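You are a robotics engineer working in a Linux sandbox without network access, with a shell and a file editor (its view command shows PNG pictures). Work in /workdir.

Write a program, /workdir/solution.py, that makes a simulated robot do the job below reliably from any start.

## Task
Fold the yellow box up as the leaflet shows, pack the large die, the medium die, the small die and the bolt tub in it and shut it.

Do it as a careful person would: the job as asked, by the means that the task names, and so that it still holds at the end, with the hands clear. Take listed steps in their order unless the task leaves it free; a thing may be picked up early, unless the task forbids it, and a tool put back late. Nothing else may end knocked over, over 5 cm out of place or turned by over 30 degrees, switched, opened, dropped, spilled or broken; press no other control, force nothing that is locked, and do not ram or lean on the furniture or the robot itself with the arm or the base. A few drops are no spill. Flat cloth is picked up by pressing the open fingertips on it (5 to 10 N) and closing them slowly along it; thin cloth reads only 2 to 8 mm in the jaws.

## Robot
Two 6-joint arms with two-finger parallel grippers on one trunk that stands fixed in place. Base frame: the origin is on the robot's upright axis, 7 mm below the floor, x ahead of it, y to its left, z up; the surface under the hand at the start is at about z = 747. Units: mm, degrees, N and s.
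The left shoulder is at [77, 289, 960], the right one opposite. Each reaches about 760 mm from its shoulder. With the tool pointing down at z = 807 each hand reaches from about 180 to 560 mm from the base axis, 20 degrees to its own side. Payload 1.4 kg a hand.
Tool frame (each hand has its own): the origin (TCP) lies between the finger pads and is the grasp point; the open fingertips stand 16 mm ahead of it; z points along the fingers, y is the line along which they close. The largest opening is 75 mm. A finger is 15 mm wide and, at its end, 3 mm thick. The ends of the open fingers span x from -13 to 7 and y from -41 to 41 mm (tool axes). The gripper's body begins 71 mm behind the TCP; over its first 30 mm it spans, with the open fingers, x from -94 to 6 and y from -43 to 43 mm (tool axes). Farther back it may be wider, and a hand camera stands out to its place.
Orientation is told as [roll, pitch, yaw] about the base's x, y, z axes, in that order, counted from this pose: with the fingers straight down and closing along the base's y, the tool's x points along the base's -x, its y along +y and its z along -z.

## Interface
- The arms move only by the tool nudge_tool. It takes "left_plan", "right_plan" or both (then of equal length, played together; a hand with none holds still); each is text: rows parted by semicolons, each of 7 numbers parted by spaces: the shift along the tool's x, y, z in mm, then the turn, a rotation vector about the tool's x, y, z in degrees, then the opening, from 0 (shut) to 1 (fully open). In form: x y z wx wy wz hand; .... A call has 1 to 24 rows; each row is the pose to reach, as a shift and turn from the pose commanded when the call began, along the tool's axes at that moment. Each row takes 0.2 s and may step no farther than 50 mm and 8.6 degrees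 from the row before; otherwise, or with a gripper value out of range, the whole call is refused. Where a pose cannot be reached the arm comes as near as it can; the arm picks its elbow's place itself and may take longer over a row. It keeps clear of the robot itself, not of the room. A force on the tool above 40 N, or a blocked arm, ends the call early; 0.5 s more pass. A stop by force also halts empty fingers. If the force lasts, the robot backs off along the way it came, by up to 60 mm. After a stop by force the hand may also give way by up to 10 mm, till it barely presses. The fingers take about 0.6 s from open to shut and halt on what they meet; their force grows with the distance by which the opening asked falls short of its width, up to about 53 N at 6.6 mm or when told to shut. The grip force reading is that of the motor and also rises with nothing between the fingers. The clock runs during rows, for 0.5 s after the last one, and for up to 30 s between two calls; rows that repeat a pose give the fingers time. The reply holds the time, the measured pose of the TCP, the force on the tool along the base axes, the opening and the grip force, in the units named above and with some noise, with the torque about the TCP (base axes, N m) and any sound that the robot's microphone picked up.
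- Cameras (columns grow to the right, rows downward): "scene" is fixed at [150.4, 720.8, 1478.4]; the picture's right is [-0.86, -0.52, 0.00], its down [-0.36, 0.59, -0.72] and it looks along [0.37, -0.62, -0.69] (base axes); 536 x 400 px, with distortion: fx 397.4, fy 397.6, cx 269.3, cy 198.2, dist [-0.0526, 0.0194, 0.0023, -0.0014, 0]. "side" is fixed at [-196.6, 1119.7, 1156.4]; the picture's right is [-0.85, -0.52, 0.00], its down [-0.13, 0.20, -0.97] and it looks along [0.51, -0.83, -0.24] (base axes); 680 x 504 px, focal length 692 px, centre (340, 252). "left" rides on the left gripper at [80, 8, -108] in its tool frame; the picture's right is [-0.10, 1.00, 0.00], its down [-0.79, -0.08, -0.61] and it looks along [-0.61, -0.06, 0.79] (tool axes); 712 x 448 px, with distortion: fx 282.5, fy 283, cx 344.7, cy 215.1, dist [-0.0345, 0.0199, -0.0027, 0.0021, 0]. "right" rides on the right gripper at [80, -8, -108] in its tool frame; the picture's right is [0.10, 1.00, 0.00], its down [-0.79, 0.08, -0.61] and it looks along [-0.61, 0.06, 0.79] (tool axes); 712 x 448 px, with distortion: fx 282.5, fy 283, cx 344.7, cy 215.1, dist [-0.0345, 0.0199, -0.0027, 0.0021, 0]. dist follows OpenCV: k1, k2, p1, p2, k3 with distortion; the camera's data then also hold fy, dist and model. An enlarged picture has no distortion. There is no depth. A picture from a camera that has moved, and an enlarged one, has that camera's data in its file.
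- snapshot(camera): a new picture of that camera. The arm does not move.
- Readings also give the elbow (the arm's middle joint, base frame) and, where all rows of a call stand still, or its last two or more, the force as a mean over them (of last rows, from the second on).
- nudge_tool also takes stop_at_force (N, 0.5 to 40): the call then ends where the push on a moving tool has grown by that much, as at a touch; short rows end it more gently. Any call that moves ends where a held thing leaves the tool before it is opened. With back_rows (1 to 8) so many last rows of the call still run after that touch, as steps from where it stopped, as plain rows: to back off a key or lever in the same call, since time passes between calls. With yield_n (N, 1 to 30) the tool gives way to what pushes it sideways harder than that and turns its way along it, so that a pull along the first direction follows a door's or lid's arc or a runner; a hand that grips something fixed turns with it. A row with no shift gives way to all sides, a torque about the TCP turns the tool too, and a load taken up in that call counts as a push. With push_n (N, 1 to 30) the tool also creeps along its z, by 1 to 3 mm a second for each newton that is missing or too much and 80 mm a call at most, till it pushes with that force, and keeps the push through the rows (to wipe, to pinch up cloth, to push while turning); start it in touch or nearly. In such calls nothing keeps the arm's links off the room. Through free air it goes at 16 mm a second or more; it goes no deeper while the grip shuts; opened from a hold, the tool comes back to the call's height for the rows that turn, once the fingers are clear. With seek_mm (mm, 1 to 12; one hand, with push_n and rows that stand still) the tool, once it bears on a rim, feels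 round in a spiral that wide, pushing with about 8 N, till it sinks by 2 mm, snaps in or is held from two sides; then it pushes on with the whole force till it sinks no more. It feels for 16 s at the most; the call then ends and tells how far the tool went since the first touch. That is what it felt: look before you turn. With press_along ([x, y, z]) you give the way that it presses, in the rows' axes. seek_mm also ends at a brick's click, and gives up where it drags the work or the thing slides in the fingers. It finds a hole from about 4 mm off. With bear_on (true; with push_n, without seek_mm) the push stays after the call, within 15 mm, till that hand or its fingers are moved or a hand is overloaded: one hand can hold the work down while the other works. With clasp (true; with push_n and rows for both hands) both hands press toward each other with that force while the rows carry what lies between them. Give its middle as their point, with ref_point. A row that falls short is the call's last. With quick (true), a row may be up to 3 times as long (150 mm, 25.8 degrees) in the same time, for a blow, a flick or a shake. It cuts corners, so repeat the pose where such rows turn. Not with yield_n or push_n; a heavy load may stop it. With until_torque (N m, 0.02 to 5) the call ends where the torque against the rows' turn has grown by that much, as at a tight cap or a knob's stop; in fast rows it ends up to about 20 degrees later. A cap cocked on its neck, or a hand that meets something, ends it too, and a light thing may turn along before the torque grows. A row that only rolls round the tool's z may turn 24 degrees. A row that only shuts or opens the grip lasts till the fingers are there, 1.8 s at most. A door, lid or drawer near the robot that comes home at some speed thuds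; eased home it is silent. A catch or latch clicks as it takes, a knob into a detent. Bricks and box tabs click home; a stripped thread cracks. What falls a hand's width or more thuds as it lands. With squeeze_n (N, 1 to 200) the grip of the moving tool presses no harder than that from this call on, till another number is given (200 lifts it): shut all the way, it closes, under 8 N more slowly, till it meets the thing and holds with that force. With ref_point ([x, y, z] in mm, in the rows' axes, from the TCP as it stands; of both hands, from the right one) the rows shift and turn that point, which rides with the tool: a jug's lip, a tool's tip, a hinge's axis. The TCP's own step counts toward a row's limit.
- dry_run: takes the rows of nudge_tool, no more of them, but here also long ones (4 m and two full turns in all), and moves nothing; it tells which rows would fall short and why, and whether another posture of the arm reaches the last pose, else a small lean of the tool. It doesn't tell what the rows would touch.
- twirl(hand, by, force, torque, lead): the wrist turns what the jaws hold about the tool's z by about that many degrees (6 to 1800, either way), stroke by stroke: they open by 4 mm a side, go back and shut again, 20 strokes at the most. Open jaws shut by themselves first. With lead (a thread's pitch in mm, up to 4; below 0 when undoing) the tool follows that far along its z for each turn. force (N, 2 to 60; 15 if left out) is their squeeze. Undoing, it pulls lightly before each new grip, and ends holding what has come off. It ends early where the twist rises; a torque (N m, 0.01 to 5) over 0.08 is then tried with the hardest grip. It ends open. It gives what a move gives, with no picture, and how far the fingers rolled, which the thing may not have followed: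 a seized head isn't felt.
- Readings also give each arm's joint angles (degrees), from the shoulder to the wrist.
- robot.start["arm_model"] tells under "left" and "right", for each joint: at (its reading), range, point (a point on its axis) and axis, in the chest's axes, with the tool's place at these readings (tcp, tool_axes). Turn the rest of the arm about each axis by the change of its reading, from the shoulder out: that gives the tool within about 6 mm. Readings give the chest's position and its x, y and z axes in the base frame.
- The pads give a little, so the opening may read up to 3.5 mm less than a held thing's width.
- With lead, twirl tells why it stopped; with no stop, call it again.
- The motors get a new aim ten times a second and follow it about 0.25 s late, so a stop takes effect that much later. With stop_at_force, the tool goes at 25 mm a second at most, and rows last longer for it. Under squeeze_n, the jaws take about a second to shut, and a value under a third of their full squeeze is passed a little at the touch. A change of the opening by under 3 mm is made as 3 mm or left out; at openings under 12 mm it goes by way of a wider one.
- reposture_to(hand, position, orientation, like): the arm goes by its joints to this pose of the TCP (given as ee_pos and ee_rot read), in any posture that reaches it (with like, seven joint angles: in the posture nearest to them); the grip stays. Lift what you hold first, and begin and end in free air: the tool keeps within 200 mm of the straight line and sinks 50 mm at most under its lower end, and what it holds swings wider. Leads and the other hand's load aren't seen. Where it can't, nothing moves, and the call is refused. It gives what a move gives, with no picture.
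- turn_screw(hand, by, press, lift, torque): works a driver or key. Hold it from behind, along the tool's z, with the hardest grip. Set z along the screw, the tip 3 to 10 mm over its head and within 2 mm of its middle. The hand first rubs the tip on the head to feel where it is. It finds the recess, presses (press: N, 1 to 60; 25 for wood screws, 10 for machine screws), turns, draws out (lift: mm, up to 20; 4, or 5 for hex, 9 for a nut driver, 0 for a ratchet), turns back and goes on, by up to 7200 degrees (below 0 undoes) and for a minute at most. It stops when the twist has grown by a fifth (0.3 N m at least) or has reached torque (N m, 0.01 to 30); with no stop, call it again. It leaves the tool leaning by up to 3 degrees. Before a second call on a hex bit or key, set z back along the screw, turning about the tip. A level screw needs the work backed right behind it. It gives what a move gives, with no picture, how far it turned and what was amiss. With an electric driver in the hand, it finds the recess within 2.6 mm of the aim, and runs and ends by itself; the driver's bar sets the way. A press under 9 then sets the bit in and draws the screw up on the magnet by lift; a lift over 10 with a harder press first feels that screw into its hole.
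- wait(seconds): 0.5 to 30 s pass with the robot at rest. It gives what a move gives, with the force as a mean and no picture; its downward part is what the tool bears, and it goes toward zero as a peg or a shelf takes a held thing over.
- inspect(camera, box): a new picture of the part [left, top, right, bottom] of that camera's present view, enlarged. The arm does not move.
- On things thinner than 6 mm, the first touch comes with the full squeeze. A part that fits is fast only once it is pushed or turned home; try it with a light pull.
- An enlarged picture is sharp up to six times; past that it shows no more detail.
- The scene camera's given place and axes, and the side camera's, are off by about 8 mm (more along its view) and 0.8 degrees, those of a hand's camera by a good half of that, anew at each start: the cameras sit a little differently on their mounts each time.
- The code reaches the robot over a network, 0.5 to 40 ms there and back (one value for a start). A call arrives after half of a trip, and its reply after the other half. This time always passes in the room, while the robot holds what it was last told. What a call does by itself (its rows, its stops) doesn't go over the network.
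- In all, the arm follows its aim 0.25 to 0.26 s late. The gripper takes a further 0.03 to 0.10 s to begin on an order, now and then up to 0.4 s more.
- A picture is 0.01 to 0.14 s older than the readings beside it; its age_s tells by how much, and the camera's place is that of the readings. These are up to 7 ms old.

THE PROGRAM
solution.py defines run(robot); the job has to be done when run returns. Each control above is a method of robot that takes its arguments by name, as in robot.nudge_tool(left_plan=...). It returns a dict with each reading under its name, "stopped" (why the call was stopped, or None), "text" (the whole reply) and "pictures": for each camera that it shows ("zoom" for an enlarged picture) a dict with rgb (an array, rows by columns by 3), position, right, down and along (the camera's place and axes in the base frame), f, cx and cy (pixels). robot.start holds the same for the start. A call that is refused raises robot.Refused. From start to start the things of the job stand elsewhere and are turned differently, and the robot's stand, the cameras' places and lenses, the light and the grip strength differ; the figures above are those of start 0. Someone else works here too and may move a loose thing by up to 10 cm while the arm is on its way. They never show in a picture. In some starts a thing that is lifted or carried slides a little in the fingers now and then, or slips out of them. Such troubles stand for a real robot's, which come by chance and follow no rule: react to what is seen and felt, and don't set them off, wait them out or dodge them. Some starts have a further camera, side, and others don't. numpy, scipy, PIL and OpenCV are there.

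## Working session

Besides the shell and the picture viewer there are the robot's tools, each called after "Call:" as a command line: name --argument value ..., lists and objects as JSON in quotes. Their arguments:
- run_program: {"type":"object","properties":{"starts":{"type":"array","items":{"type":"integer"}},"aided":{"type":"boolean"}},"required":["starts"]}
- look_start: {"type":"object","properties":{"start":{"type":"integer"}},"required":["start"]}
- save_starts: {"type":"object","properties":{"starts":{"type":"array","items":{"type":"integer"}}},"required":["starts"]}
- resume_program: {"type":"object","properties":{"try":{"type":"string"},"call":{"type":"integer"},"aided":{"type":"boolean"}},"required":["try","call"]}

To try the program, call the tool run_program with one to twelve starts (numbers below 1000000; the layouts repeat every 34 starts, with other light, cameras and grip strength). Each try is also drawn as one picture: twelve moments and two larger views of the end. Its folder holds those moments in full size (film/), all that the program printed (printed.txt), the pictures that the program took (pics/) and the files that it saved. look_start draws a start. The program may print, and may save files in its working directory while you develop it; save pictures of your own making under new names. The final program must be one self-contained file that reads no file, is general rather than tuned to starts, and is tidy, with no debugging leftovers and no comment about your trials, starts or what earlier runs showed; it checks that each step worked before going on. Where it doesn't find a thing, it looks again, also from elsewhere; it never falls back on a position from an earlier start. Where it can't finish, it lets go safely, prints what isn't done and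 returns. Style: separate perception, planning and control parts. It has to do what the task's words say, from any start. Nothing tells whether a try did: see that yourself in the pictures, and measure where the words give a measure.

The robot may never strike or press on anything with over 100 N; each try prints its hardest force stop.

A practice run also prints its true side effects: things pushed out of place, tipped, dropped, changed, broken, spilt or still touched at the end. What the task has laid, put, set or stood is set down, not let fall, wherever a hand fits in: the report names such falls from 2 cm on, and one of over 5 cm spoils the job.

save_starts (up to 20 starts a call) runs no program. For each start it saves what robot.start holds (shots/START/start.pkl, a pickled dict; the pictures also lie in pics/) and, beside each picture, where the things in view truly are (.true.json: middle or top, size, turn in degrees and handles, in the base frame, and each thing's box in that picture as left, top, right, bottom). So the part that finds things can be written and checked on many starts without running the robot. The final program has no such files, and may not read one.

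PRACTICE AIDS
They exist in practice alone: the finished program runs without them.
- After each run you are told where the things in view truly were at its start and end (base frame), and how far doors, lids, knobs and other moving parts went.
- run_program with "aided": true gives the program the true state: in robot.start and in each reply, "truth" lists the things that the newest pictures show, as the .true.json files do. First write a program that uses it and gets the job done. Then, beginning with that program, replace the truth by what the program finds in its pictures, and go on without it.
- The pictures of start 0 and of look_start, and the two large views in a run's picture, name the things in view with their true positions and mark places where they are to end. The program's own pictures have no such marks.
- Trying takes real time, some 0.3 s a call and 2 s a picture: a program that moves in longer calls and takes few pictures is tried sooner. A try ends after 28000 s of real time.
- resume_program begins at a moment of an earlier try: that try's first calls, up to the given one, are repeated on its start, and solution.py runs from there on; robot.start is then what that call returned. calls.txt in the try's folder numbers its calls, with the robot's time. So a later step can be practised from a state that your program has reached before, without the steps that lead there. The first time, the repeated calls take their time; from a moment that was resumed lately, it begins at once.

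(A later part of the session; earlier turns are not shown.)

```bash
cd /workdir && cat src/job.py src/folding.py
```

```text
COST_LIMITS = (7, 15, 40)
SHUT, AJAR = 5.0, 14.0


class Task:
    """One step of the job: the least angles that it has to leave, the plans by which it can be done, and the move that does it.

    The tasks that it needs have to be still in order whenever it is begun."""

    def __init__(self, label, least, plans, act, tries, needs=()):
        self.label, self.least, self.plans, self.act, self.tries, self.needs = label, least, plans, act, tries, needs
        self.leeway = 0

    def done(self, folds):
        """A crease that has been folded far enough, or as far as it will go, may sag a little."""
        lack = max(angle - folds[name] for name, angle in self.least.items())
        if lack < 0 or not self.tries:
            self.leeway = 4 if self.tries else 9
        return lack < self.leeway


def folding_stages(bench):
    """The leaflet's steps in their order; the tasks within a stage may be done in any order."""
    arms, rig = bench.rig.arms, bench.rig

    def task(label, least, move, act, tries, needs=()):
        return Task(label, least, lambda folds: [[move]], partial(act, bench), tries, needs)

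    def crease(name, goal, enough):
        low, steep = (bending(arms, name, steepest) for steepest in (STEEP, 90))
        return Task(name, {name: enough}, lambda folds: [[low if folds[name] < STEEP else steep]], partial(bend, bench, goal=goal), 12)

    def ear(name, enough):
        return Task(name, {name: enough}, lambda folds: ear_plans(arms, name, folds[name]), partial(turn_ear, bench, name=name), 7)

    front_ears = [ear("near_front_ear", 77), ear("far_front_ear", 77)]
    back_ears = [ear("near_back_ear", 85), ear("far_back_ear", 85)]
    front = task("front", {"front": 25}, front_raising(rig.right), raise_front, 12, front_ears)
    top = task("top", {"roll": 18}, top_creasing(rig.right), crease_top, 4)
    return [
        [crease("near_side", 168, 81), crease("far_side", 168, 81)],
        front_ears + back_ears,
        [front],
        [top],
        [task("roll", {"front": 84, "roll": 165}, front_rolling(rig.right), roll_front, 8, front_ears + [front])],
        [crease("near_wing", 180, 90), crease("far_wing", 180, 90), crease("flap", 108, 50)],
        [task("lid", {"back": 14}, lid_lifting(arms), lift_lid, 4, back_ears)],
        [task("back", {"back": 28}, lid_pushing(rig.left), push_lid_up, 4)],
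    ]


def perform(bench, task, way, pin):
    """Does one move, with the other hand pinning the box or out of the way."""
    task.tries -= 1
    if pin is None:
        bench.make_way(way.arm, bench.box.pose @ way.keys)
    else:
        bench.pin(pin)
        bench.glance()
    try:
        task.act(way)
    except Hindered:
        way.cost += 2
        bench.room.setbacks.append(bench.box.pose)
        raise
    bench.room.setbacks.clear()
    bench.unpin()


def bring_in_reach(bench, choices, later=()):
    """Of some tasks, each given by its plans, the number of the easiest with its way and pin, if one is in reach.

    Otherwise the box is shifted or an item cleared out of its way, and None is given."""
    room, arms = bench.room, bench.rig.arms
    options = [(k, *best_start(room, bench.box, plans, arms)) for k, plans in enumerate(choices)]
    *best, cost = min(options, key=lambda option: option[-1])
    for limit in COST_LIMITS:
        if cost < limit:
            return best
        if limit == COST_LIMITS[0]:
            with suppress(GiveUp):
                bench.find()
        if berth := best_berth(room, bench.box, arms, choices, later, limit):
            return relocate(bench, *berth)
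        if limit > COST_LIMITS[0] and (item := item_in_the_way(room, bench.box, arms, choices, limit)):
            return transfer(bench, item, way_aside(bench, item))
    raise GiveUp("the box cannot be brought within reach")


def persist(bench, step, tries):
    """Repeats a step till it tells that nothing is left to do; after a hindrance the hands let go and all is looked at anew."""
    hindered = False
    for _ in range(tries):
        try:
            if hindered:
                bench.let_go()
                bench.examine(LID_RANGES if bench.box.folds["back"] > 10 else {})
                bench.find()
            hindered = False
            if step():
                return True
        except Hindered as trouble:
            print("Trying again:", trouble)
            hindered = True
    return False


def fold_next(bench, stage, later):
    """Does one move for the easiest open task of a stage; tells whether the cameras show none to be open."""
    if len(stage) > 1 and all(task.done(bench.box.folds) for task in stage):
        bench.examine()
    folds = bench.box.folds
    left = [task for task in stage if not task.done(folds)]
    if undone := [need for task in left for need in task.needs if not need.done(folds)]:
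        left, later = undone, left + later
    for task in left:
        if not task.tries:
            raise GiveUp(f"the {task.label} does not fold")
    if left and (easiest := bring_in_reach(bench, *([task.plans(folds) for task in tasks] for tasks in (left, later)))):
        perform(bench, left[easiest[0]], *easiest[1:])
    return not left


@cache
def last_moves(rig):
    return [lid_lowering(rig.left), flap_tucking(rig.right)] + [stowing(rig.right, corner) for corner in CORNERS]


def pack_next(bench):
    """Packs the first item that is not in the box; tells whether a last look shows them all in it."""
    left = [item for item in bench.room.items if not is_packed(bench.box, item)]
    if len(left) == len(bench.room.items) and not bring_in_reach(bench, [[last_moves(bench.rig)]]):
        return False
    if left:
        pack(bench, left[0])
    else:
        bench.find()
    bench.glance([bench.rig.right])
    return not left and all(is_packed(bench.box, item) for item in bench.room.items)


def shut_next(bench):
    """Shuts the lid unless the cameras show it shut, and tells whether they do. One that is just ajar is only pressed."""
    if lid_gap(bench.box) > SHUT:
        lowering, tucking = (best_way(bench.room, bench.box, move, bench.rig.arms)[0] for move in last_moves(bench.rig)[:2])
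        if lid_gap(bench.box) > AJAR:
            shut_lid(bench, lowering, tucking)
        else:
            bench.travel(lowering.arm, on_lid(lowering.hinge.on(bench.box), 90, 62, 100, -35).T, 0)
            press_home(bench, lowering)
    return lid_gap(bench.box) <= SHUT


def lid_gap(box):
    """By how many degrees the lid is short of shut."""
    return max(180 - box.folds["back"] - box.folds["lid"], 75 - box.folds["back"])


def do_job(bench):
    bench.survey()
    stages = folding_stages(bench)
    for k, stage in enumerate(stages):
        if not persist(bench, partial(fold_next, bench, stage, sum(stages[k + 1:], [])), 12 + 14 * len(stage)):
            raise GiveUp("the box is not folded up")
    if not persist(bench, partial(pack_next, bench), 26):
        raise GiveUp("the box is not packed")
    if not persist(bench, partial(shut_next, bench), 4):
        raise GiveUp("the lid does not stay shut")


def run(robot):
    bench = Bench(robot)
    try:
        do_job(bench)
        print("The box is folded, packed and shut.")
    except (GiveUp, Hindered, robot.Refused) as trouble:
        print("Not done:", trouble)
        with suppress(robot.Refused):
            bench.let_go()
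    for arm in bench.rig.arms:
        with suppress(Hindered, robot.Refused):
            bench.park(arm)
PRESS = 24.0
ROLL_FORCES = [(48, (-3, -9)), (62, (1, -12)), (78, (2, -15)), (90, (4, -19)), (90, (4, -19))]


def span(length, foothold, angle, lean):
    """Jaw width that holds a panel at an angle while the inner fingertip stands at the foothold inside its crease."""
    if angle <= 90 + lean:
        return foothold * cosd(lean) + length * cosd(angle - lean) + CARD / 2
    return foothold * cosd(lean) - (foothold * sind(lean) * sind(angle - 90 - lean) - CARD / 2) / cosd(angle - 90 - lean)


def leaning(arm, waypoint, lean):
    """The waypoint for a lean, or for a lesser one where the arm's reach is short."""
    return min((waypoint(lean * share) for share in np.linspace(1, 0.5, 9)), key=lambda step: max(arm.solve(step.T)[1], 2))


def nip_rim(rig, arm, hinge, foothold, closed):
    """Takes a flat panel between the fingertips, the outer one against its rim. Gives the hand's lean.

    The outer tip is set on the table, the hand rolls till the inner one bears, and the jaws close as the outer one is unloaded."""
    def rolled(lean, width, over=0.0, press=PRESS, **more):
        return hinge.step((-foothold, max(CARD, -width * sind(lean)) - CARD / 2 + over), lean, width, -1, (0, -press), **more)

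    def inner_share():
        force = hinge.frame[:3, :3].T @ arm.force
        return 0.5 + (hinge.frame[:3, 1] @ arm.torque * 1000 + TIP[2] * force[0]) / max(force[2], 8) / arm.opening

    width = closed + 6
    rig.go({arm: rolled(-7, width, 10, 0)}, 120)
    rig.settle(arm, tolerance=2, rounds=2)
    rig.go({arm: [rolled(-7, width, -1, 0), rolled(-7, width, 0, 0.7 * PRESS, bearing=1), rolled(-5, width, bearing=0)]}, 25)
    for lean in np.arange(-4.5, 2, 0.45):
        if inner_share() > 0.3:
            break
        rig.go({arm: rolled(lean, width, bearing=0)})
    rig.go({arm: [rolled(np.interp(k, [3, 13], [lean - 0.45, lean + 0.35]), np.interp(k, [0, 6], [width, closed]),
                         jaws=closed - 14, bearing=0) for k in range(14)]}, squeeze_n=13)
    return lean + 0.35


def bend(bench, way, goal):
    """Bends a panel up with one hand: one fingertip pins the card inside the crease, the other draws the rim up and over."""
    rig, arm, hinge = bench.rig, way.arm, way.hinge.on(bench.box)
    length, angle = LENGTHS[hinge.name], max(bench.box.folds[hinge.name], 0)
    rim, rise, foothold = length * cosd(angle) + CARD / 2, length * sind(angle), foothold_for(hinge.name, angle)
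    lean, width = np.interp(angle, [FLAT, 20, 60, 90], [-1, 1, 2, 15]), min(JAWS, foothold + rim + 12)

    def stand(lean, width, height=CARD / 2, press=PRESS, **more):
        return leaning(arm, lambda lean: hinge.step((-foothold, height), lean, width, -1, (0, -press), **more), lean)

    bench.travel(arm, stand(lean, width, rise + 30).T, width)
    if angle < FLAT:
        lean = nip_rim(rig, arm, hinge, foothold, foothold + rim)
        foothold = np.clip(arm.opening + 3 - rim, 8, foothold)
    else:
        rig.go({arm: stand(lean, width, max(9, rise + 4), 0)}, 120)
        rig.settle(arm, tolerance=2, rounds=2)
        rig.go({arm: [stand(lean, width, 7, 0), stand(lean, width, -2, 0, speed=25), stand(lean, width, -1, speed=25)]}, 70)
        rig.go({arm: [stand(lean - 0.3, width - less, jaws=max(0, foothold + rim - 14), bearing=-0.3) for less in (2, 4, 6, 7, 7, 7)]},
               squeeze_n=13)
    bite, least, path = max(CARD / 2, length * sind(angle - lean) - foothold * sind(lean)), 0, []
    for lean in np.linspace(lean, way.lean, 8)[1:]:
        lifted = (bite + foothold * sind(lean)) / length
        least = max(0, span(length, foothold, min(goal, 168), lean))
        width = max(least, span(length, foothold, lean + (np.degrees(np.arcsin(lifted)) if lifted < 0.85 else 90), lean))
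        path.append(stand(lean, width, jaws=max(least - 4 * (lifted < 0.7), width - 10), speed=18 if angle + lean < 18 else None))
    if lifted > 0.7:
        path += [stand(lean, narrower) for narrower in np.linspace(width, least, 6)[1:]]
    arm.gauge()
    rig.go({arm: path}, 60)
    reached = goal if lifted > 0.7 else lean + np.degrees(np.arcsin(lifted))
    if reached > 175 and arm.opening < least + 12 and foothold > length + 3:
        rig.go({arm: [stand(20, 18), stand(6, 18, bearing=0), stand(6, 18, bearing=0), stand(25, 18)]}, 70)
        lean = 25
    easing = [stand(lean, wider, press=press, jaws=wider + 3)
              for wider, press in zip(np.linspace(arm.opening, 72, 6), np.linspace(PRESS, 0, 6))]
    rig.go({arm: easing + [stand(lean, JAWS, 20, 0), stand(0, JAWS, length + 15, 0)]}, 90, squeeze_n=200)
    bench.box = bench.box.folded({hinge.name: max(angle, springs_back_to(reached))})
    bench.observe([arm], {hinge.name: (angle - 10, 110)})
    if bench.box.folds[hinge.name] < min(angle + 3, STEEP):
        way.cost += 2


def turn_ear(bench, way, name):
    """Takes an ear by its faces and turns it in against its wall."""
    rig, arm, box = bench.rig, way.arm, bench.box
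    start, side = box.folds[name], box.folds[PANELS[name][0]]
    heading = start + way.lead

    def grip(angle):
        return box.pose @ ear_grip(name, np.interp(angle, [start, start + 50], [side, 89]), angle, heading, way.flip)

    width = 30 + way.lead / 3
    bench.travel(arm, above(grip(start), 36), width)
    rig.settle(arm, tolerance=2)
    rig.go({arm: grip(start)}, 50)
    rig.go({arm: [Step(grip(heading), 4), Step(grip(heading), 0), grip(heading), grip(heading)]}, 40, squeeze_n=20)
    if arm.opening < CARD / 3:
        raise Hindered(f"the {name} is not in the hand")
    rest = max(heading, min(way.goal, springs_back_to(way.goal) + 16))
    rig.go({arm: [grip(angle) for angle in np.linspace(heading, way.goal, 14)[1:]]}, 100)
    rig.go({arm: [grip(angle) for angle in np.linspace(way.goal, rest, 6)[1:]]
            + [Step(grip(rest), wider) for wider in (10, 20, 30)] + [above(grip(rest), 45)]}, 90, squeeze_n=200)
    expected = springs_back_to(way.goal) - 8
    bench.box = box.folded({name: expected})
    bench.observe([arm], {name: (expected - 22, expected + 18)})


def on_inner_wall(front, top, inner, along):
    """A place on the inner wall, so far from its crease, seen from the front wall's crease."""
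    return WALL * ray(front) + TOP * ray(front + top) + along * ray(front + top + inner)


def raise_front(bench, way):
    """A finger pad takes the front wall up against the ears; a rim that lies flat is held by pushing hard at it."""
    rig, arm, hinge = bench.rig, way.arm, way.hinge.on(bench.box)
    rim = on_inner_wall(*(bench.box.folds[name] for name in ("front", "top", "inner")), INNER)
    flat = rim[1] < 10
    reach, start = np.linalg.norm(rim), 0 if flat else np.degrees(np.arctan2(rim[1], rim[0]))
    bite = CARD / 2 if flat else np.interp(rim[1], (10, 14, 22, 38), (10, 14, 15, 24))
    clear = 10 + bite / 3

    def at_rim(angle, off=(0, 0), push=0.0, lift=0.0):
        risen = np.interp(angle, [np.clip(start, 45, 70), 86], [0, 1])
        place = (reach - 20 * risen) * ray(angle) + off - (1 - risen) * bite * ray(76)
        return hinge.step(place, -10 if flat else -15, 24, 1, lift * ray(angle + 90) - push * ray(angle))

    bench.travel(arm, at_rim(start, (clear, 40)).T, 24)
    rig.go({arm: at_rim(start, (clear, 8 if flat else bite + 4))}, 70)
    rig.settle(arm, tolerance=2.5, rounds=2)
    pressing = [((7, 0), 0, -6), ((0, 0), 18, -6), ((0, 0), 18, -14)] if flat else [((0, 0), 5, -1)]
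    rig.go({arm: [at_rim(start, *step) for step in [((clear, 0),), *pressing]]}, 25)
    pushes = (18, 11, 7, 1) if flat else (6, 4, 1, 1)
    rig.go({arm: [at_rim(angle, push=np.interp(angle, (12, 32, 60, 86), pushes), lift=min((angle - start) / 14, 3.3))
                  for angle in np.linspace(start, 94, 10)]}, 30)
    rig.go({arm: [at_rim(84, lift=2), hinge.step((60, 90), -12, 24, 1), hinge.step((75, 115), -12, 24, 1)]}, 70)
    bench.box = bench.box.folded({"front": 44})
    bench.observe([arm], {"front": (-3, 65), "top": (-5, 80)})
    way.cost += 2


def crease_top(bench, way):
    """Breaks the crease at the top of the raised front wall: one fingertip holds the wall down, the other draws the rim up."""
    rig, arm, hinge, start = bench.rig, way.arm, way.hinge.on(bench.box), bench.box.folds["front"]

    def holding(front, lean, width, press=0.0, over=0.0):
        return hinge.step(35 * ray(front) + [0, CARD + over], lean, width, -1, (0, -press))

    bench.travel(arm, holding(start, -10, 66, over=66).T, 66)
    rig.settle(arm, tolerance=2.5, rounds=2)
    rig.go({arm: holding(start, -10, 66, over=6)}, 70)
    creasing = np.linspace((start, -10, 40, 3), (22, 3, 13, 14), 9)
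    rig.go({arm: [holding(*stage) for stage in [creasing[0], *creasing, creasing[-1]]]}, 30, squeeze_n=15)
    bench.note("creased", arm)
    rig.go({arm: [holding(*stage) for stage in np.linspace(creasing[-1], (55, -10, 16, 0), 5)]
            + [holding(45, -10, width) for width in (26, 38, 50)] + [holding(45, -10, 50, over=70)]}, 60, squeeze_n=200)
    bench.box = bench.box.folded({"front": 35, "top": 28, "inner": 2})
    bench.observe([arm], {"front": (5, 70), "top": (0, 70)})
    way.cost += 2


def on_face(hinge, folds, along, lean, width, force=(0, 0), off=(0, 0)):
    """The waypoint with the inner fingertip on the inner wall, at these angles of the front wall's three creases."""
    return hinge.step(on_inner_wall(*folds, along) - CARD * ray(sum(folds) + 90) + off, lean, width, -1, force)


def lay_over(bench, arm, hinge, start):
    """One fingertip pushes the front wall upright and its inner wall on over the ears.

    It presses near the crease, so that the wall's top folds first, and draws outward, so that the wall does not jam the ears."""
    along, lean = (np.interp(sum(start[1:]), [35, 55], ends) for ends in ([21, 30], [-25, -15]))
    rig, clear, width = bench.rig, 18 * ray(sum(start) - 90), along + 17
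    bench.travel(arm, on_face(hinge, start, along, lean, width, off=clear + [14, 36]).T, width)
    rig.go({arm: on_face(hinge, start, along, lean, width, off=clear)}, 70)
    rig.settle(arm, tolerance=2)
    rising = zip(np.linspace(start, np.maximum(start + [0, 4, 2], (88, 30, 4)), 6), np.linspace(lean, -15, 6), np.linspace(0, 4, 6))
    rig.go({arm: [on_face(hinge, folds, along, lean, width, push * ray(sum(folds) + 90)) for folds, lean, push in rising]}, 45)
    folding = [on_face(hinge, (90, top, max(8, start[2])), along, -15, width, force) for top, force in ROLL_FORCES
               if top > min(start[1] + 8, 70)]
    if folding[:-3]:
        rig.go({arm: folding[:-3]}, 35)
    if hinge.place_of(arm, -1)[0][0] < -7:
        with suppress(Hindered):
            rig.go({arm: folding[-3:]}, 35)


def lay_over_again(bench, arm, hinge, start):
    """Where the inner wall is bent over already, the outer finger stands the front wall up before the inner one presses."""
    def behind(front, width=JAWS, push=0.0):
        return hinge.step(38 * ray(front) + CARD / 2 * ray(front - 90), -22, width, 1, push * ray(front + 90))

    rig, outside = bench.rig, hinge.hand(WALL * ray(start[0]) + [9, -10], -22, JAWS / 2)
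    bench.travel(arm, above(outside, 50), JAWS)
    rig.settle(arm, tolerance=2)
    rig.go({arm: [outside] + [behind(front, push=push) for front, push in np.linspace((start[0], 0), (90, 7), 4)]}, 45)
    if hinge.place_of(arm, 1)[0][1] < WALL:
        rig.go({arm: [behind(90, 42, 7), on_face(hinge, (90, 92, 45), 33, 0, 38, (-2, -9))]}, 30)


def roll_front(bench, way):
    """Rolls the inner wall down over the ears and locks its tabs in the floor."""
    rig, arm, hinge = bench.rig, way.arm, way.hinge.on(bench.box)
    start = np.array([bench.box.folds[name] for name in ("front", "top", "inner")])
    rig.heard = ""
    (lay_over if sum(start[1:]) < 115 else lay_over_again)(bench, arm, hinge, start)
    bench.note("rolling", arm)
    if (hinge.place_of(arm, -1)[0] < (0, 32)).all():
        lock_tabs(bench, arm, hinge)
    else:
        rig.go({arm: [arm.pose, hinge.step((0, 80), -10, 50), hinge.step((40, 115), 0, 50)]}, 50)
    bench.observe([arm], {} if rig.clicked else {"front": (0, 92), "top": (0, 185)})


def lock_tabs(bench, arm, hinge):
    """Pinches the double wall with the hand leaning out and rolls it upright, so that the inner pad drives the tabs home."""
    def astride(lean, width, down=0):
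        return leaning(arm, lambda lean: hinge.step((20 * sind(lean) - TOP / 2, 16), lean, width, force=(0, -down)), lean)

    rig = bench.rig
    rig.go({arm: astride(-10, 28 if hinge.place_of(arm, 1)[0][1] > 8 else arm.opening)}, 30)
    for more in (0, 0, 0, 3, 3, 6, 6, 9, 9):
        last, more = rig.clicked, more * (not rig.clicked)
        rig.go({arm: astride(-16 - more, 28 + more)}, 40)
        rig.set_grip({arm: 0})
        rig.go({arm: [astride(lean, 0, 10 + more) for lean in (-8, -8, -3, -3, 3 + more, 3 + more)]}, 30)
        bench.note("pinched", arm)
        missed = arm.opening < 2 * CARD
        rig.go({arm: [astride(0, 0, 3), astride(0, 13, 3), astride(0, 26)]}, 40)
        if last or missed:
            break
    rig.go({arm: [astride(0, 32), above(astride(0, 32).T, 70)]}, 60)
    if not missed:
        bench.box = bench.box.folded(dict.fromkeys(LOCKED, 90))


def lift_lid(bench, way, goal=62.0):
    """Takes the flap by its faces and lifts the lid and the back wall off the table."""
    rig, arm, box = bench.rig, way.arm, bench.box
    start, rest = box.folds["back"], springs_back_to(goal)
    bench.travel(arm, flap_grip(way.hinge, box, start, 60), 30)
    rig.settle(arm, tolerance=2)
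    rig.go({arm: flap_grip(way.hinge, box, start)}, 50)
    rig.set_grip({arm: 0}, squeeze_n=25)
    rig.go({arm: [flap_grip(way.hinge, box, back) for back in np.linspace(start, goal, 8)[1:]]}, 80)
    bench.note("lifted", arm)
    rig.go({arm: [flap_grip(way.hinge, box, back) for back in np.linspace(goal, rest, 4)[1:]]
            + [Step(flap_grip(way.hinge, box, rest), width) for width in (10, 20, 30)] + [flap_grip(way.hinge, box, rest, 70)]},
           80, squeeze_n=200)
    bench.box = box.folded({"back": rest - 8})
    bench.observe([arm], {"back": (0, 60), "lid": (-15, 45), "flap": (20, 90)})


def on_lid(hinge, back, lid, along, lean=-40, force=(0, 0)):
    """The waypoint with shut fingers on the lid's outer face, so far from its crease."""
    return hinge.step(under_lid(back, lid, along), lean, 4, -1, force, jaws=0)


def raise_back_wall(bench, way, goal):
    """Shut fingers behind the lid push till the back wall stands. Gives their path, the lid's angle and their place on it."""
    hinge, back, lid = way.hinge.on(bench.box), bench.box.folds["back"], bench.box.folds["lid"]
    along, give = (108, 25) if lid < 22 else (25, 4)
    touch = under_lid(back, lid, along)
    outside = np.array([max(under_lid(back, lid, LID)[0], touch[0]) + 30, touch[1] - 6])
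    bench.travel(way.arm, hinge.hand(outside + [10, 50], -40), 0)
    arc = [on_lid(hinge, back + share * (goal - back), lid + share * give, along) for share in np.linspace(0, 1, 8)]
    bench.rig.go({way.arm: [hinge.hand(outside, -40)] + arc}, 60)
    return arc, lid + give, along


def push_lid_up(bench, way):
    """Creases the back wall, so that the lid stays up."""
    arc = raise_back_wall(bench, way, 85)[0]
    bench.note("pushed", way.arm)
    bench.rig.go({way.arm: arc[:1:-1] + [way.hinge.on(bench.box).hand(under_lid(35, 0, LID + 25), -40)]}, 90)
    bench.box = bench.box.folded({"back": 35, "lid": 7})
    bench.observe([way.arm], {"back": (10, 80), "lid": (-15, 45)})


def relocate(bench, way, target):
    """Carries the box by a wall."""
    rig, arm, start = bench.rig, way.arm, bench.box.pose
    hold, hover = way.keys
    bench.make_way(arm, np.array([start @ hold, target @ hold]))
    bench.travel(arm, start @ hover, way.opening)
    rig.settle(arm, tolerance=2)
    rig.go({arm: start @ hold}, 60)
    rig.set_grip({arm: 0}, squeeze_n=28)
    rig.go({arm: [above(blend(start, target, share) @ hold, 7) for share in np.linspace(0, 1, 5)]}, 70, squeeze_n=200)
    rig.settle(arm, tolerance=3)
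    bench.box = bench.box.moved(target)
    rig.go({arm: [Step(target @ hold, speed=30)] + [Step(target @ hold, way.opening)] * 3 + [target @ hover]}, 80)
    bench.observe([arm], {})
```

```bash
cd /workdir && cat src/ctl.py src/bench.py
```

```text
FRICTION_LAG = np.array([0.42, 1.45, 0.9, 1.35, 0.95, 1.05])
STIFFNESS = np.array([75.0, 75.0, 75.0, 13.0, 13.0, 10.0])
WRIST_DELAY = np.array([0, 0, 0, 0.45, 0.45, 0.45])


class Hindered(Exception):
    """A move could not be made or was stopped; it may be tried again."""


class GiveUp(Exception):
    """The job cannot be finished."""


class Step:
    """A waypoint: tool pose, jaw width (None keeps it), and the force (N) that a point of the tool exerts."""

    def __init__(self, T, width=None, force=(0, 0, 0), speed=None, at=TIP):
        torque = np.cross(T[:3, :3] @ (at - TIP) / 1000, force)
        self.T, self.width, self.load, self.speed = T, width, np.r_[force, torque].astype(float), speed


class Arm:
    """One arm: its calibration, where it is, and where it has been told to be."""

    def __init__(self, start, hand):
        self.hand, self.side = hand, 1 if hand == "left" else -1
        self.chain = Chain(start, hand)
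        self.chain.low[2] = 21.0
        self.offset = np.zeros(6)
        self.base, self.flange = np.eye(4), np.eye(4)
        self.mount = self.stated_mount = inv(read_pose(start, hand)) @ View(start["pictures"][hand]).pose
        self.lag, self.bias, self.lead = FRICTION_LAG.copy(), np.zeros(6), np.zeros(6)
        self.grip, self.load, self.softness = 1.0, np.zeros(6), 1.0
        self.read(start)
        self.q_aim, self.q_cmd, self.anchored = self.q.copy(), None, False

    def read(self, reply):
        self.q = self.chain.ik(read_pose(reply, self.hand))
        self.opening, self.squeeze = reply[self.hand + "_opening"], reply[self.hand + "_finger_force"]
        self.force, self.torque = np.array(reply[self.hand + "_wrist_force"]), np.array(reply[self.hand + "_torque"])

    def pose_at(self, q):
        return self.base @ self.chain.fk(q + self.offset) @ self.flange

    @property
    def pose(self):
        return self.pose_at(self.q)

    @property
    def aim(self):
        return self.pose_at(self.q_aim)

    def angles(self, T):
        """Motor angles for true tool poses."""
        return self.chain.ik(inv(self.base) @ T @ inv(self.flange)) - self.offset

    def slack(self, q):
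        """Degrees left to the nearest joint limit."""
        return np.minimum(q - self.chain.low, self.chain.high - q).min(-1)

    def solve(self, T, margin=2.5):
        """Motor angles within the limits for a true tool pose, and by how much they miss it."""
        q = np.clip(self.angles(T), self.chain.low + margin, self.chain.high - margin)
        distance, angle = gap(self.pose_at(q), T)
        return q, distance + 3 * angle

    def give(self, q, load):
        """How far (degrees) the soft joints give way under a load at the fingertips."""
        T, J = self.chain.fk_jacobian(q)
        torque = load[3:] + np.cross(T[:3, :3] @ TIP / 1000, load[:3])
        return np.degrees((J[:3].T @ load[:3] / 1000 + J[3:].T @ torque) * self.softness / STIFFNESS)

    def gauge(self):
        """Corrects the softness of the joints by the force that is read while the hand presses on the table."""
        if self.force[2] > 12:
            self.softness = np.clip(self.softness * ((2 - self.load[2]) / self.force[2]) ** 0.4, 0.7, 1.15)

    def command(self, q, load, ahead):
        """The motor command that, friction and load allowed for, takes the arm on to q."""
        self.lead = np.clip(self.lead + (q - self.q_aim) / 0.15, -1, 1)
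        self.q_aim, self.load = q, load
        q = q + ahead + self.bias + self.lag * self.lead + self.give(q, load)
        return np.clip(q, self.chain.low + 0.3, self.chain.high - 0.3)


class Rig:
    """Both arms, moved together along paths of true tool poses."""

    def __init__(self, robot):
        self.robot = robot
        self.left, self.right = self.arms = Arm(robot.start, "left"), Arm(robot.start, "right")
        self.reply, self.heard = robot.start, ""

    def take(self, reply):
        for arm in self.arms:
            arm.read(reply)
        self.reply = reply
        self.heard += str(reply.get("heard") or "")
        return reply

    @property
    def clicked(self):
        """Whether both tabs have been heard to go home."""
        return self.heard.count("click") > 1

    def anchor(self, arm, q=None):
        """Commands an absolute pose, so that the command is known exactly."""
        q = arm.q if q is None else q
        T = arm.chain.fk(q)
        angles = Rotation.from_matrix(T[:3, :3] @ TOOL_DOWN).as_euler("xyz", degrees=True)
        self.take(self.robot.reposture_to(hand=arm.hand, position=[float(v) for v in T[:3, 3]],
                                          orientation=[float(v) for v in angles]))
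        arm.q_cmd, arm.q_aim, arm.lead, arm.anchored = q.copy(), arm.q.copy(), np.zeros(6), True

    def send(self, rows, **options):
        """Plays rows of (motor command, opening) for each arm, in as few calls as can be."""
        held = {arm: (arm.q_cmd, arm.grip) for arm in self.arms}
        while any(rows.values()):
            origins = {arm: arm.chain.fk(arm.q_cmd) for arm in rows}
            plans, played = {arm: [] for arm in rows}, []
            previous = {arm: arm.q_cmd for arm in rows}
            for k in range(len(next(iter(rows.values())))):
                gaps = [gap(arm.chain.fk(previous[arm]), arm.chain.fk(steps[k][0])) for arm, steps in rows.items()]
                parts = int(max(max(d / 45, a / 8) for d, a in gaps)) + 1
                if len(played) + parts > 24:
                    break
                played += [k] * parts
                for arm, steps in rows.items():
                    for i in range(1, parts + 1):
                        D = inv(origins[arm]) @ arm.chain.fk(previous[arm] + (steps[k][0] - previous[arm]) * i / parts)
                        numbers = [*D[:3, 3], *np.degrees(rotvec(D[:3, :3])), steps[k][1]]
                        plans[arm].append(" ".join("%.3f" % v for v in numbers))
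                    previous[arm] = steps[k][0]
            reply = self.take(self.robot.nudge_tool(**{arm.hand + "_plan": ";".join(p) for arm, p in plans.items()}, **options))
            stopped = reply["stopped"] or ""
            short = " ".join(f"{key} {value}" for key, value in reply.items() if "out of reach" in key)
            row = re.search(r"row (\d+)", stopped or short)
            last = played[min(int(row.group(1)), len(played)) - 1] if row else played[-1]
            for arm, steps in rows.items():
                arm.q_cmd, arm.grip = ([(arm.q_cmd, arm.grip)] + steps)[last + (not short)]
            rows = {arm: steps[last + (not stopped):] for arm, steps in rows.items()}
            if stopped or short:
                self.heed(stopped, short)
                count = max(map(len, rows.values()))
                rows = {arm: rows.get(arm, [held[arm]] * count) for arm in self.arms}

    def heed(self, stopped, short):
        """Keeps the commands in step with a call that was stopped or fell short; only the jaws' slip alarm is passed over."""
        halted = short or "left the tool" not in stopped
        for arm in self.arms:
            arm.anchored = False
            if stopped:
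                arm.q_cmd = arm.q.copy()
            if halted:
                arm.q_aim, arm.load = arm.q.copy(), np.zeros(6)
        if halted:
            raise Hindered(stopped or short)

    def go(self, paths, speed=100.0, **options):
        """Moves each arm through its waypoints; the arms reach waypoints of the same number together."""
        paths = {arm: [s if isinstance(s, Step) else Step(s) for s in (path if isinstance(path, list) else [path])]
                 for arm, path in paths.items()}
        targets = {arm: [] for arm in paths}
        last = {arm: (arm.aim, arm.q_aim, arm.grip, arm.load) for arm in paths}
        for k in range(max(map(len, paths.values()))):
            goals = {arm: path[min(k, len(path) - 1)] for arm, path in paths.items()}
            gaps = [(*gap(last[arm][0], goal.T), np.linalg.norm((goal.load - last[arm][3])[:3])) for arm, goal in goals.items()]
            pace = min(goal.speed or speed for goal in goals.values())
            swing = max(np.abs(arm.solve(goal.T)[0] - last[arm][1])[:4].max() for arm, goal in goals.items())
            count = int(np.ceil(max(max(d / min(0.2 * pace, 32), max(a, swing) / min(0.06 * pace, 6.5), f / 4, 0.1) for d, a, f in gaps)))
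            for arm, goal in goals.items():
                T, q, grip, load = last[arm]
                new_grip = grip if goal.width is None else float(np.clip(goal.width / JAWS, 0, 1))
                for s in np.arange(1, count + 1) / count:
                    q, miss = arm.solve(blend(T, goal.T, s))
                    if miss > 6:
                        raise Hindered(f"{arm.hand} hand misses {goal.T[:3, 3].round()} by {miss:.0f} at {q.round()}")
                    targets[arm].append((q, grip + s * (new_grip - grip), load + s * (goal.load - load)))
                last[arm] = (goal.T, q, new_grip, goal.load)
        self.play(targets, **options)

    def play(self, targets, **options):
        """Plays rows of (motor angles, opening, load), with the sluggish wrist joints led a little."""
        rows = {}
        for arm, steps in targets.items():
            steps = steps + steps[-1:]
            angles = np.array([arm.q_aim] + [step[0] for step in steps + steps[-1:]])
            ahead = (angles[2:] - angles[:-2]) / 2 * WRIST_DELAY
            rows[arm] = [(arm.command(q, load, lead), grip) for (q, grip, load), lead in zip(steps, ahead)]
        self.send(rows, **options)

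    def settle(self, *arms, tolerance=1.2, rounds=4):
        """Corrects what friction has left between the arms' aims and their readings."""
        for corrected in range(rounds):
            rows = {}
            for arm in arms:
                distance, angle = gap(arm.pose @ pose(p=TIP), arm.aim @ pose(p=TIP))
                if corrected and distance > max(9, 21 - 6 * corrected):
                    raise Hindered(f"something is in the {arm.hand} hand's way")
                if distance > tolerance or angle > 0.8 * tolerance:
                    error = arm.q_aim - arm.q
                    lead = np.where(np.abs(error) > [0.08, 0.1, 0.12, 0.2, 0.2, 0.4], np.sign(error), 0)
                    pull = (arm.q_cmd - arm.q) * lead
                    step = 0.75 * error * np.abs(lead) + lead * np.maximum(0.72 * arm.lag - pull, 0)
                    arm.lead = np.where(lead == 0, arm.lead, lead)
                    rows[arm] = [(np.clip(arm.q_cmd + step, arm.chain.low + 0.3, arm.chain.high - 0.3), arm.grip)] * 2
            if not rows:
                return
            self.send(rows)

    def set_grip(self, grips, **options):
        self.send({arm: [(arm.q_cmd, grip)] for arm, grip in grips.items()}, **options)
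SEARCH_RADIUS = 830.0


class Eyes:
    """Takes pictures, with each camera where the calibration puts it and the arms masked."""

    def __init__(self, rig):
        self.rig = rig
        self.fixed = {name: picture for name, picture in rig.robot.start["pictures"].items() if name in ("scene", "side")}
        self.corrections = dict.fromkeys(sorted(self.fixed), np.eye(4))

    def masked(self, view):
        for arm in self.rig.arms:
            centres, radii = arm_balls(arm, arm.q, arm.opening)
            view.hide(centres, radii + 8)
        return view

    def from_hand(self, arm):
        view = View(self.rig.robot.snapshot(camera=arm.hand)["pictures"][arm.hand])
        arm.q = arm.chain.ik(view.pose @ inv(arm.stated_mount))
        view.pose, view.spread = arm.pose @ arm.mount, np.repeat([0.4, 1.5], 3)
        return self.masked(view)

    def from_room(self, camera, points=None):
        """A fixed camera's view, enlarged round the points if some are given."""
        if points is None:
            view = View(self.rig.robot.snapshot(camera=camera)["pictures"][camera])
        else:
            whole = View(self.fixed[camera])
            whole.pose = self.corrections[camera] @ whole.pose
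            pixels, size = whole.project(points), np.array([whole.width, whole.height])
            corners = np.r_[np.clip(pixels.min(0) - 14, 0, size - 60), np.clip(pixels.max(0) + 14, 60, size)]
            view = View(self.rig.robot.inspect(camera=camera, box=[int(v) for v in corners])["pictures"]["zoom"])
        view.pose = self.corrections[camera] @ view.pose
        return self.masked(view)

    def from_around(self, points):
        return [self.from_room(camera, points) for camera in self.corrections]


class Bench:
    """The robot with what it knows of the room and the box: it looks, and takes the hands about without collisions."""

    def __init__(self, robot):
        self.rig = Rig(robot)
        self.eyes = Eyes(self.rig)
        self.room = self.box = None
        self.rests, self.pinning = {}, None

    def other(self, arm):
        return self.rig.right if arm is self.rig.left else self.rig.left

    def travel(self, arm, goal, width=None, weight=0.0):
        """Takes a hand, and what it holds if that has a weight (N), through free air to a pose."""
        grip = arm.grip if width is None else width / JAWS
        if arm.solve(goal)[1] > 6:
            raise Hindered(f"the {arm.hand} hand does not reach its place")
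        rows, lack = route(self.room, self.box, arm, self.other(arm), goal, max(arm.opening, grip * JAWS), 15 * (weight > 0))
        if lack > 14:
            raise Hindered(f"the {arm.hand} hand has no free way")
        grips = np.linspace(arm.grip, grip, len(rows) + 1)[1:]
        self.rig.play({arm: [(q, g, np.eye(6)[2] * weight) for q, g in zip(rows, grips)]}, **({} if weight else {"squeeze_n": 200}))
        if not arm.anchored and not weight:
            self.rig.anchor(arm, rows[-1])

    def park(self, arm):
        if arm.hand in self.rests and gap(arm.aim, self.rests[arm.hand])[0] > 30:
            self.travel(arm, self.rests[arm.hand], JAWS)

    def make_way(self, arm, poses):
        """Parks the other arm if it is in the way of these poses."""
        other, poses = self.other(arm), np.concatenate([poses, above(poses, 70)])
        if arm_clearance(other, other.q_aim, other.opening, arm, arm.angles(poses), JAWS) < 110:
            self.park(other)

    def pin(self, way):
        """Presses the box to the table with shut fingers."""
        arm, T = way.arm, self.box.pose @ way.keys[0]
        self.make_way(arm, T[None])
        self.travel(arm, T @ pose(p=(0, 0, -60)), 0)
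        self.rig.go({arm: T @ pose(p=(0, 0, -12))}, 120)
        self.rig.settle(arm, tolerance=3)
        self.pinning = arm
        self.rig.go({arm: [T, Step(T, force=(0, 0, -PIN_FORCE))]}, 25)
        arm.gauge()

    def unpin(self):
        if self.pinning:
            arm, self.pinning = self.pinning, None
            self.rig.go({arm: [arm.aim, above(arm.aim, 8), above(arm.aim, 8) @ pose(p=(0, 0, -60))]}, 120)

    def let_go(self):
        """Opens the jaws a little and lifts both hands clear of whatever they touch."""
        for arm in sorted(self.rig.arms, key=lambda arm: arm is self.pinning):
            grip = min(arm.opening + 16, JAWS) / JAWS
            with suppress(Hindered):
                self.rig.play({arm: [(arm.q, grip, np.zeros(6))] * 3}, squeeze_n=200)
            for away in (0, 30, 60):
                with suppress(Hindered):
                    start = pose(p=(away, arm.side * away, 25 + away)) @ arm.pose
                    rows = np.linspace(arm.q, raised(arm, start, self.room.level + 125), 3 if away else 8)[1:]
                    self.rig.play({arm: [(q, grip, np.zeros(6)) for q in rows]})
                    break
        self.pinning = None

    def glance(self, arms=(), loose=None):
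        """Finds the box's place and folds anew with the fixed cameras and those of these hands. Gives the views."""
        views = [self.eyes.from_hand(arm) for arm in arms] + self.eyes.from_around(self.box.points())
        if is_seen(found := track_box(self.box, views, loose or {}), views):
            self.box = found
        return views

    def observe(self, arms, loose):
        """Finds what a move has made of the loose creases; if a glance shows too little, looks from elsewhere."""
        expected, views = self.box, self.glance(arms, loose)
        if not is_seen(self.box, views) or any(is_missing(self.box, views, name) for name in list(loose)[-1:]):
            self.box = expected.moved(self.box.pose)
            self.examine(loose, views)

    def examine(self, loose=None, views=()):
        """Looks the box over with each hand's camera in turn."""
        self.unpin()
        views = list(views)
        for arm in self.rig.arms:
            self.park(self.other(arm))
            views.append(self.look_at(arm, self.box.points()[::23]))
        views += self.eyes.from_around(self.box.points())
        found = review_folds(track_box(self.box, views, loose or {}), views, LOCKED if self.rig.clicked else [])
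        if not is_seen(found, views):
            raise GiveUp("the box is not to be seen on the table")
        self.box = found

    def look_at(self, arm, points, rank=0):
        """A view of some points from a good place for the hand's camera; a higher rank gives a less good one."""
        postures = lookouts(self.room, self.box, arm, self.other(arm), points)
        for q in np.roll(postures, -rank, 0)[:80:20]:
            with suppress(Hindered):
                self.travel(arm, arm.pose_at(q), JAWS)
                return self.eyes.from_hand(arm)
        raise Hindered(f"the {arm.hand} hand has no place to look from")

    def find(self):
        """Finds the items anew: the right hand looks where they seem to be, where they were, and then at the rest of the table."""
        arm, items, places = self.rig.right, self.room.items, self.room.places(-60)
        places = places[np.linalg.norm(places - arm.chain.points[0], axis=1) < SEARCH_RADIUS]
        places[:, 2] += CARD * (panel_at(apply(inv(self.box.pose), places)[:, :2]) == 0)
        unseen, close = places[self.room.support(places) > 0][::23], []
        former = {item: item.place for item in items if item.place is not None}
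        for each in self.rig.arms:
            self.park(each)
        far = self.eyes.from_around(unseen)
        for look in range(14):
            found = find_items(items, places, far + close, self.box)
            missing = [item for item in items
                       if item not in found or item_scores(item, found[item][None], close, self.box, 3)[0] < ITEM_SEEN]
            for item in items:
                item.place = found.get(item, former.get(item))
            if not missing:
                return
            likely = [item.place for item in missing if item in found or item in former and look < 4]
            focus = likely[look % len(likely)] if likely and look % 3 < 2 else unseen[unseen[:, 1].argmin()] + [0, 80, 0]
            distances = np.linalg.norm(unseen - focus, axis=1)
            close.append(self.look_at(arm, focus + square(40, 40), 6 * look))
            left = (distances > 90) & ~(close[-1].sees(unseen) & (distances < 250))
            unseen = unseen[left] if left.any() else unseen
        raise GiveUp("the " + " and the ".join(item.name for item in missing) + " cannot be found")

    def look_round(self, arm, sightings):
        """Calibrates an arm and its camera by looking at the flat blank from many sides; gives the views."""
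        self.park(self.other(arm))
        postures = lookouts(self.room, self.box, arm, self.other(arm), self.box.points()[::23])
        views, close_ups = [], []
        for choice in (postures, postures[1::3], postures[2::3]):
            for q in spread_out(choice, 7, arm.q):
                with suppress(Hindered):
                    self.travel(arm, arm.chain.fk(q), JAWS)
                close_ups.append(View(self.rig.robot.inspect(camera=arm.hand, box=FINGERTIP_WINDOW)["pictures"]["zoom"]))
                view = self.eyes.from_hand(arm)
                if locate_camera(view, self.box, [4.0, 25.0]):
                    views.append(view)
                    sightings.append((arm, arm.q, inv(self.box.pose) @ view.pose))
                    self.box = Box(calibrate_arms(sightings, self.box.pose)[0])
            if len(views) >= 5 and calibrate_mount(arm, close_ups):
                self.box = Box(calibrate_arms(sightings, self.box.pose)[0])
                return views
        raise GiveUp(f"the {arm.hand} hand's camera does not find the flat box")

    def survey(self):
        """Finds the flat blank, calibrates the arms and the cameras on it, and maps the table."""
        rig, eyes = self.rig, self.eyes
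        scene = eyes.masked(View(eyes.fixed["scene"]))
        self.box = fit_box(Box(search_blank(scene, ROUGH_LEVEL)[0]), [scene], (12, 8, 5, 4), 20, {})[0]
        self.room = map_room([scene], self.box)
        places = [np.array(eyes.fixed[camera]["position"]) for camera in eyes.corrections]
        for arm in rig.arms:
            rig.anchor(arm)
            self.rests[arm.hand] = resting_pose(self.room, self.box, arm, places)
        sightings, views = [], []
        for arm in rig.arms:
            views += self.look_round(arm, sightings)
        self.park(rig.right)
        for view, sighting in zip(views, sightings):
            view.pose = self.box.pose @ sighting[2]
        for camera in list(eyes.corrections):
            view = eyes.from_room(camera, self.box.points())
            stated = view.pose
            if locate_camera(view, self.box, [1.0, 8.0]):
                eyes.corrections[camera] = view.pose @ inv(stated)
                views.append(eyes.from_room(camera))
            else:
                del eyes.corrections[camera]
        self.room = map_room(views, self.box)
        self.room.items = [Item(name) for name in ITEM_PROFILES]
        self.find()
```

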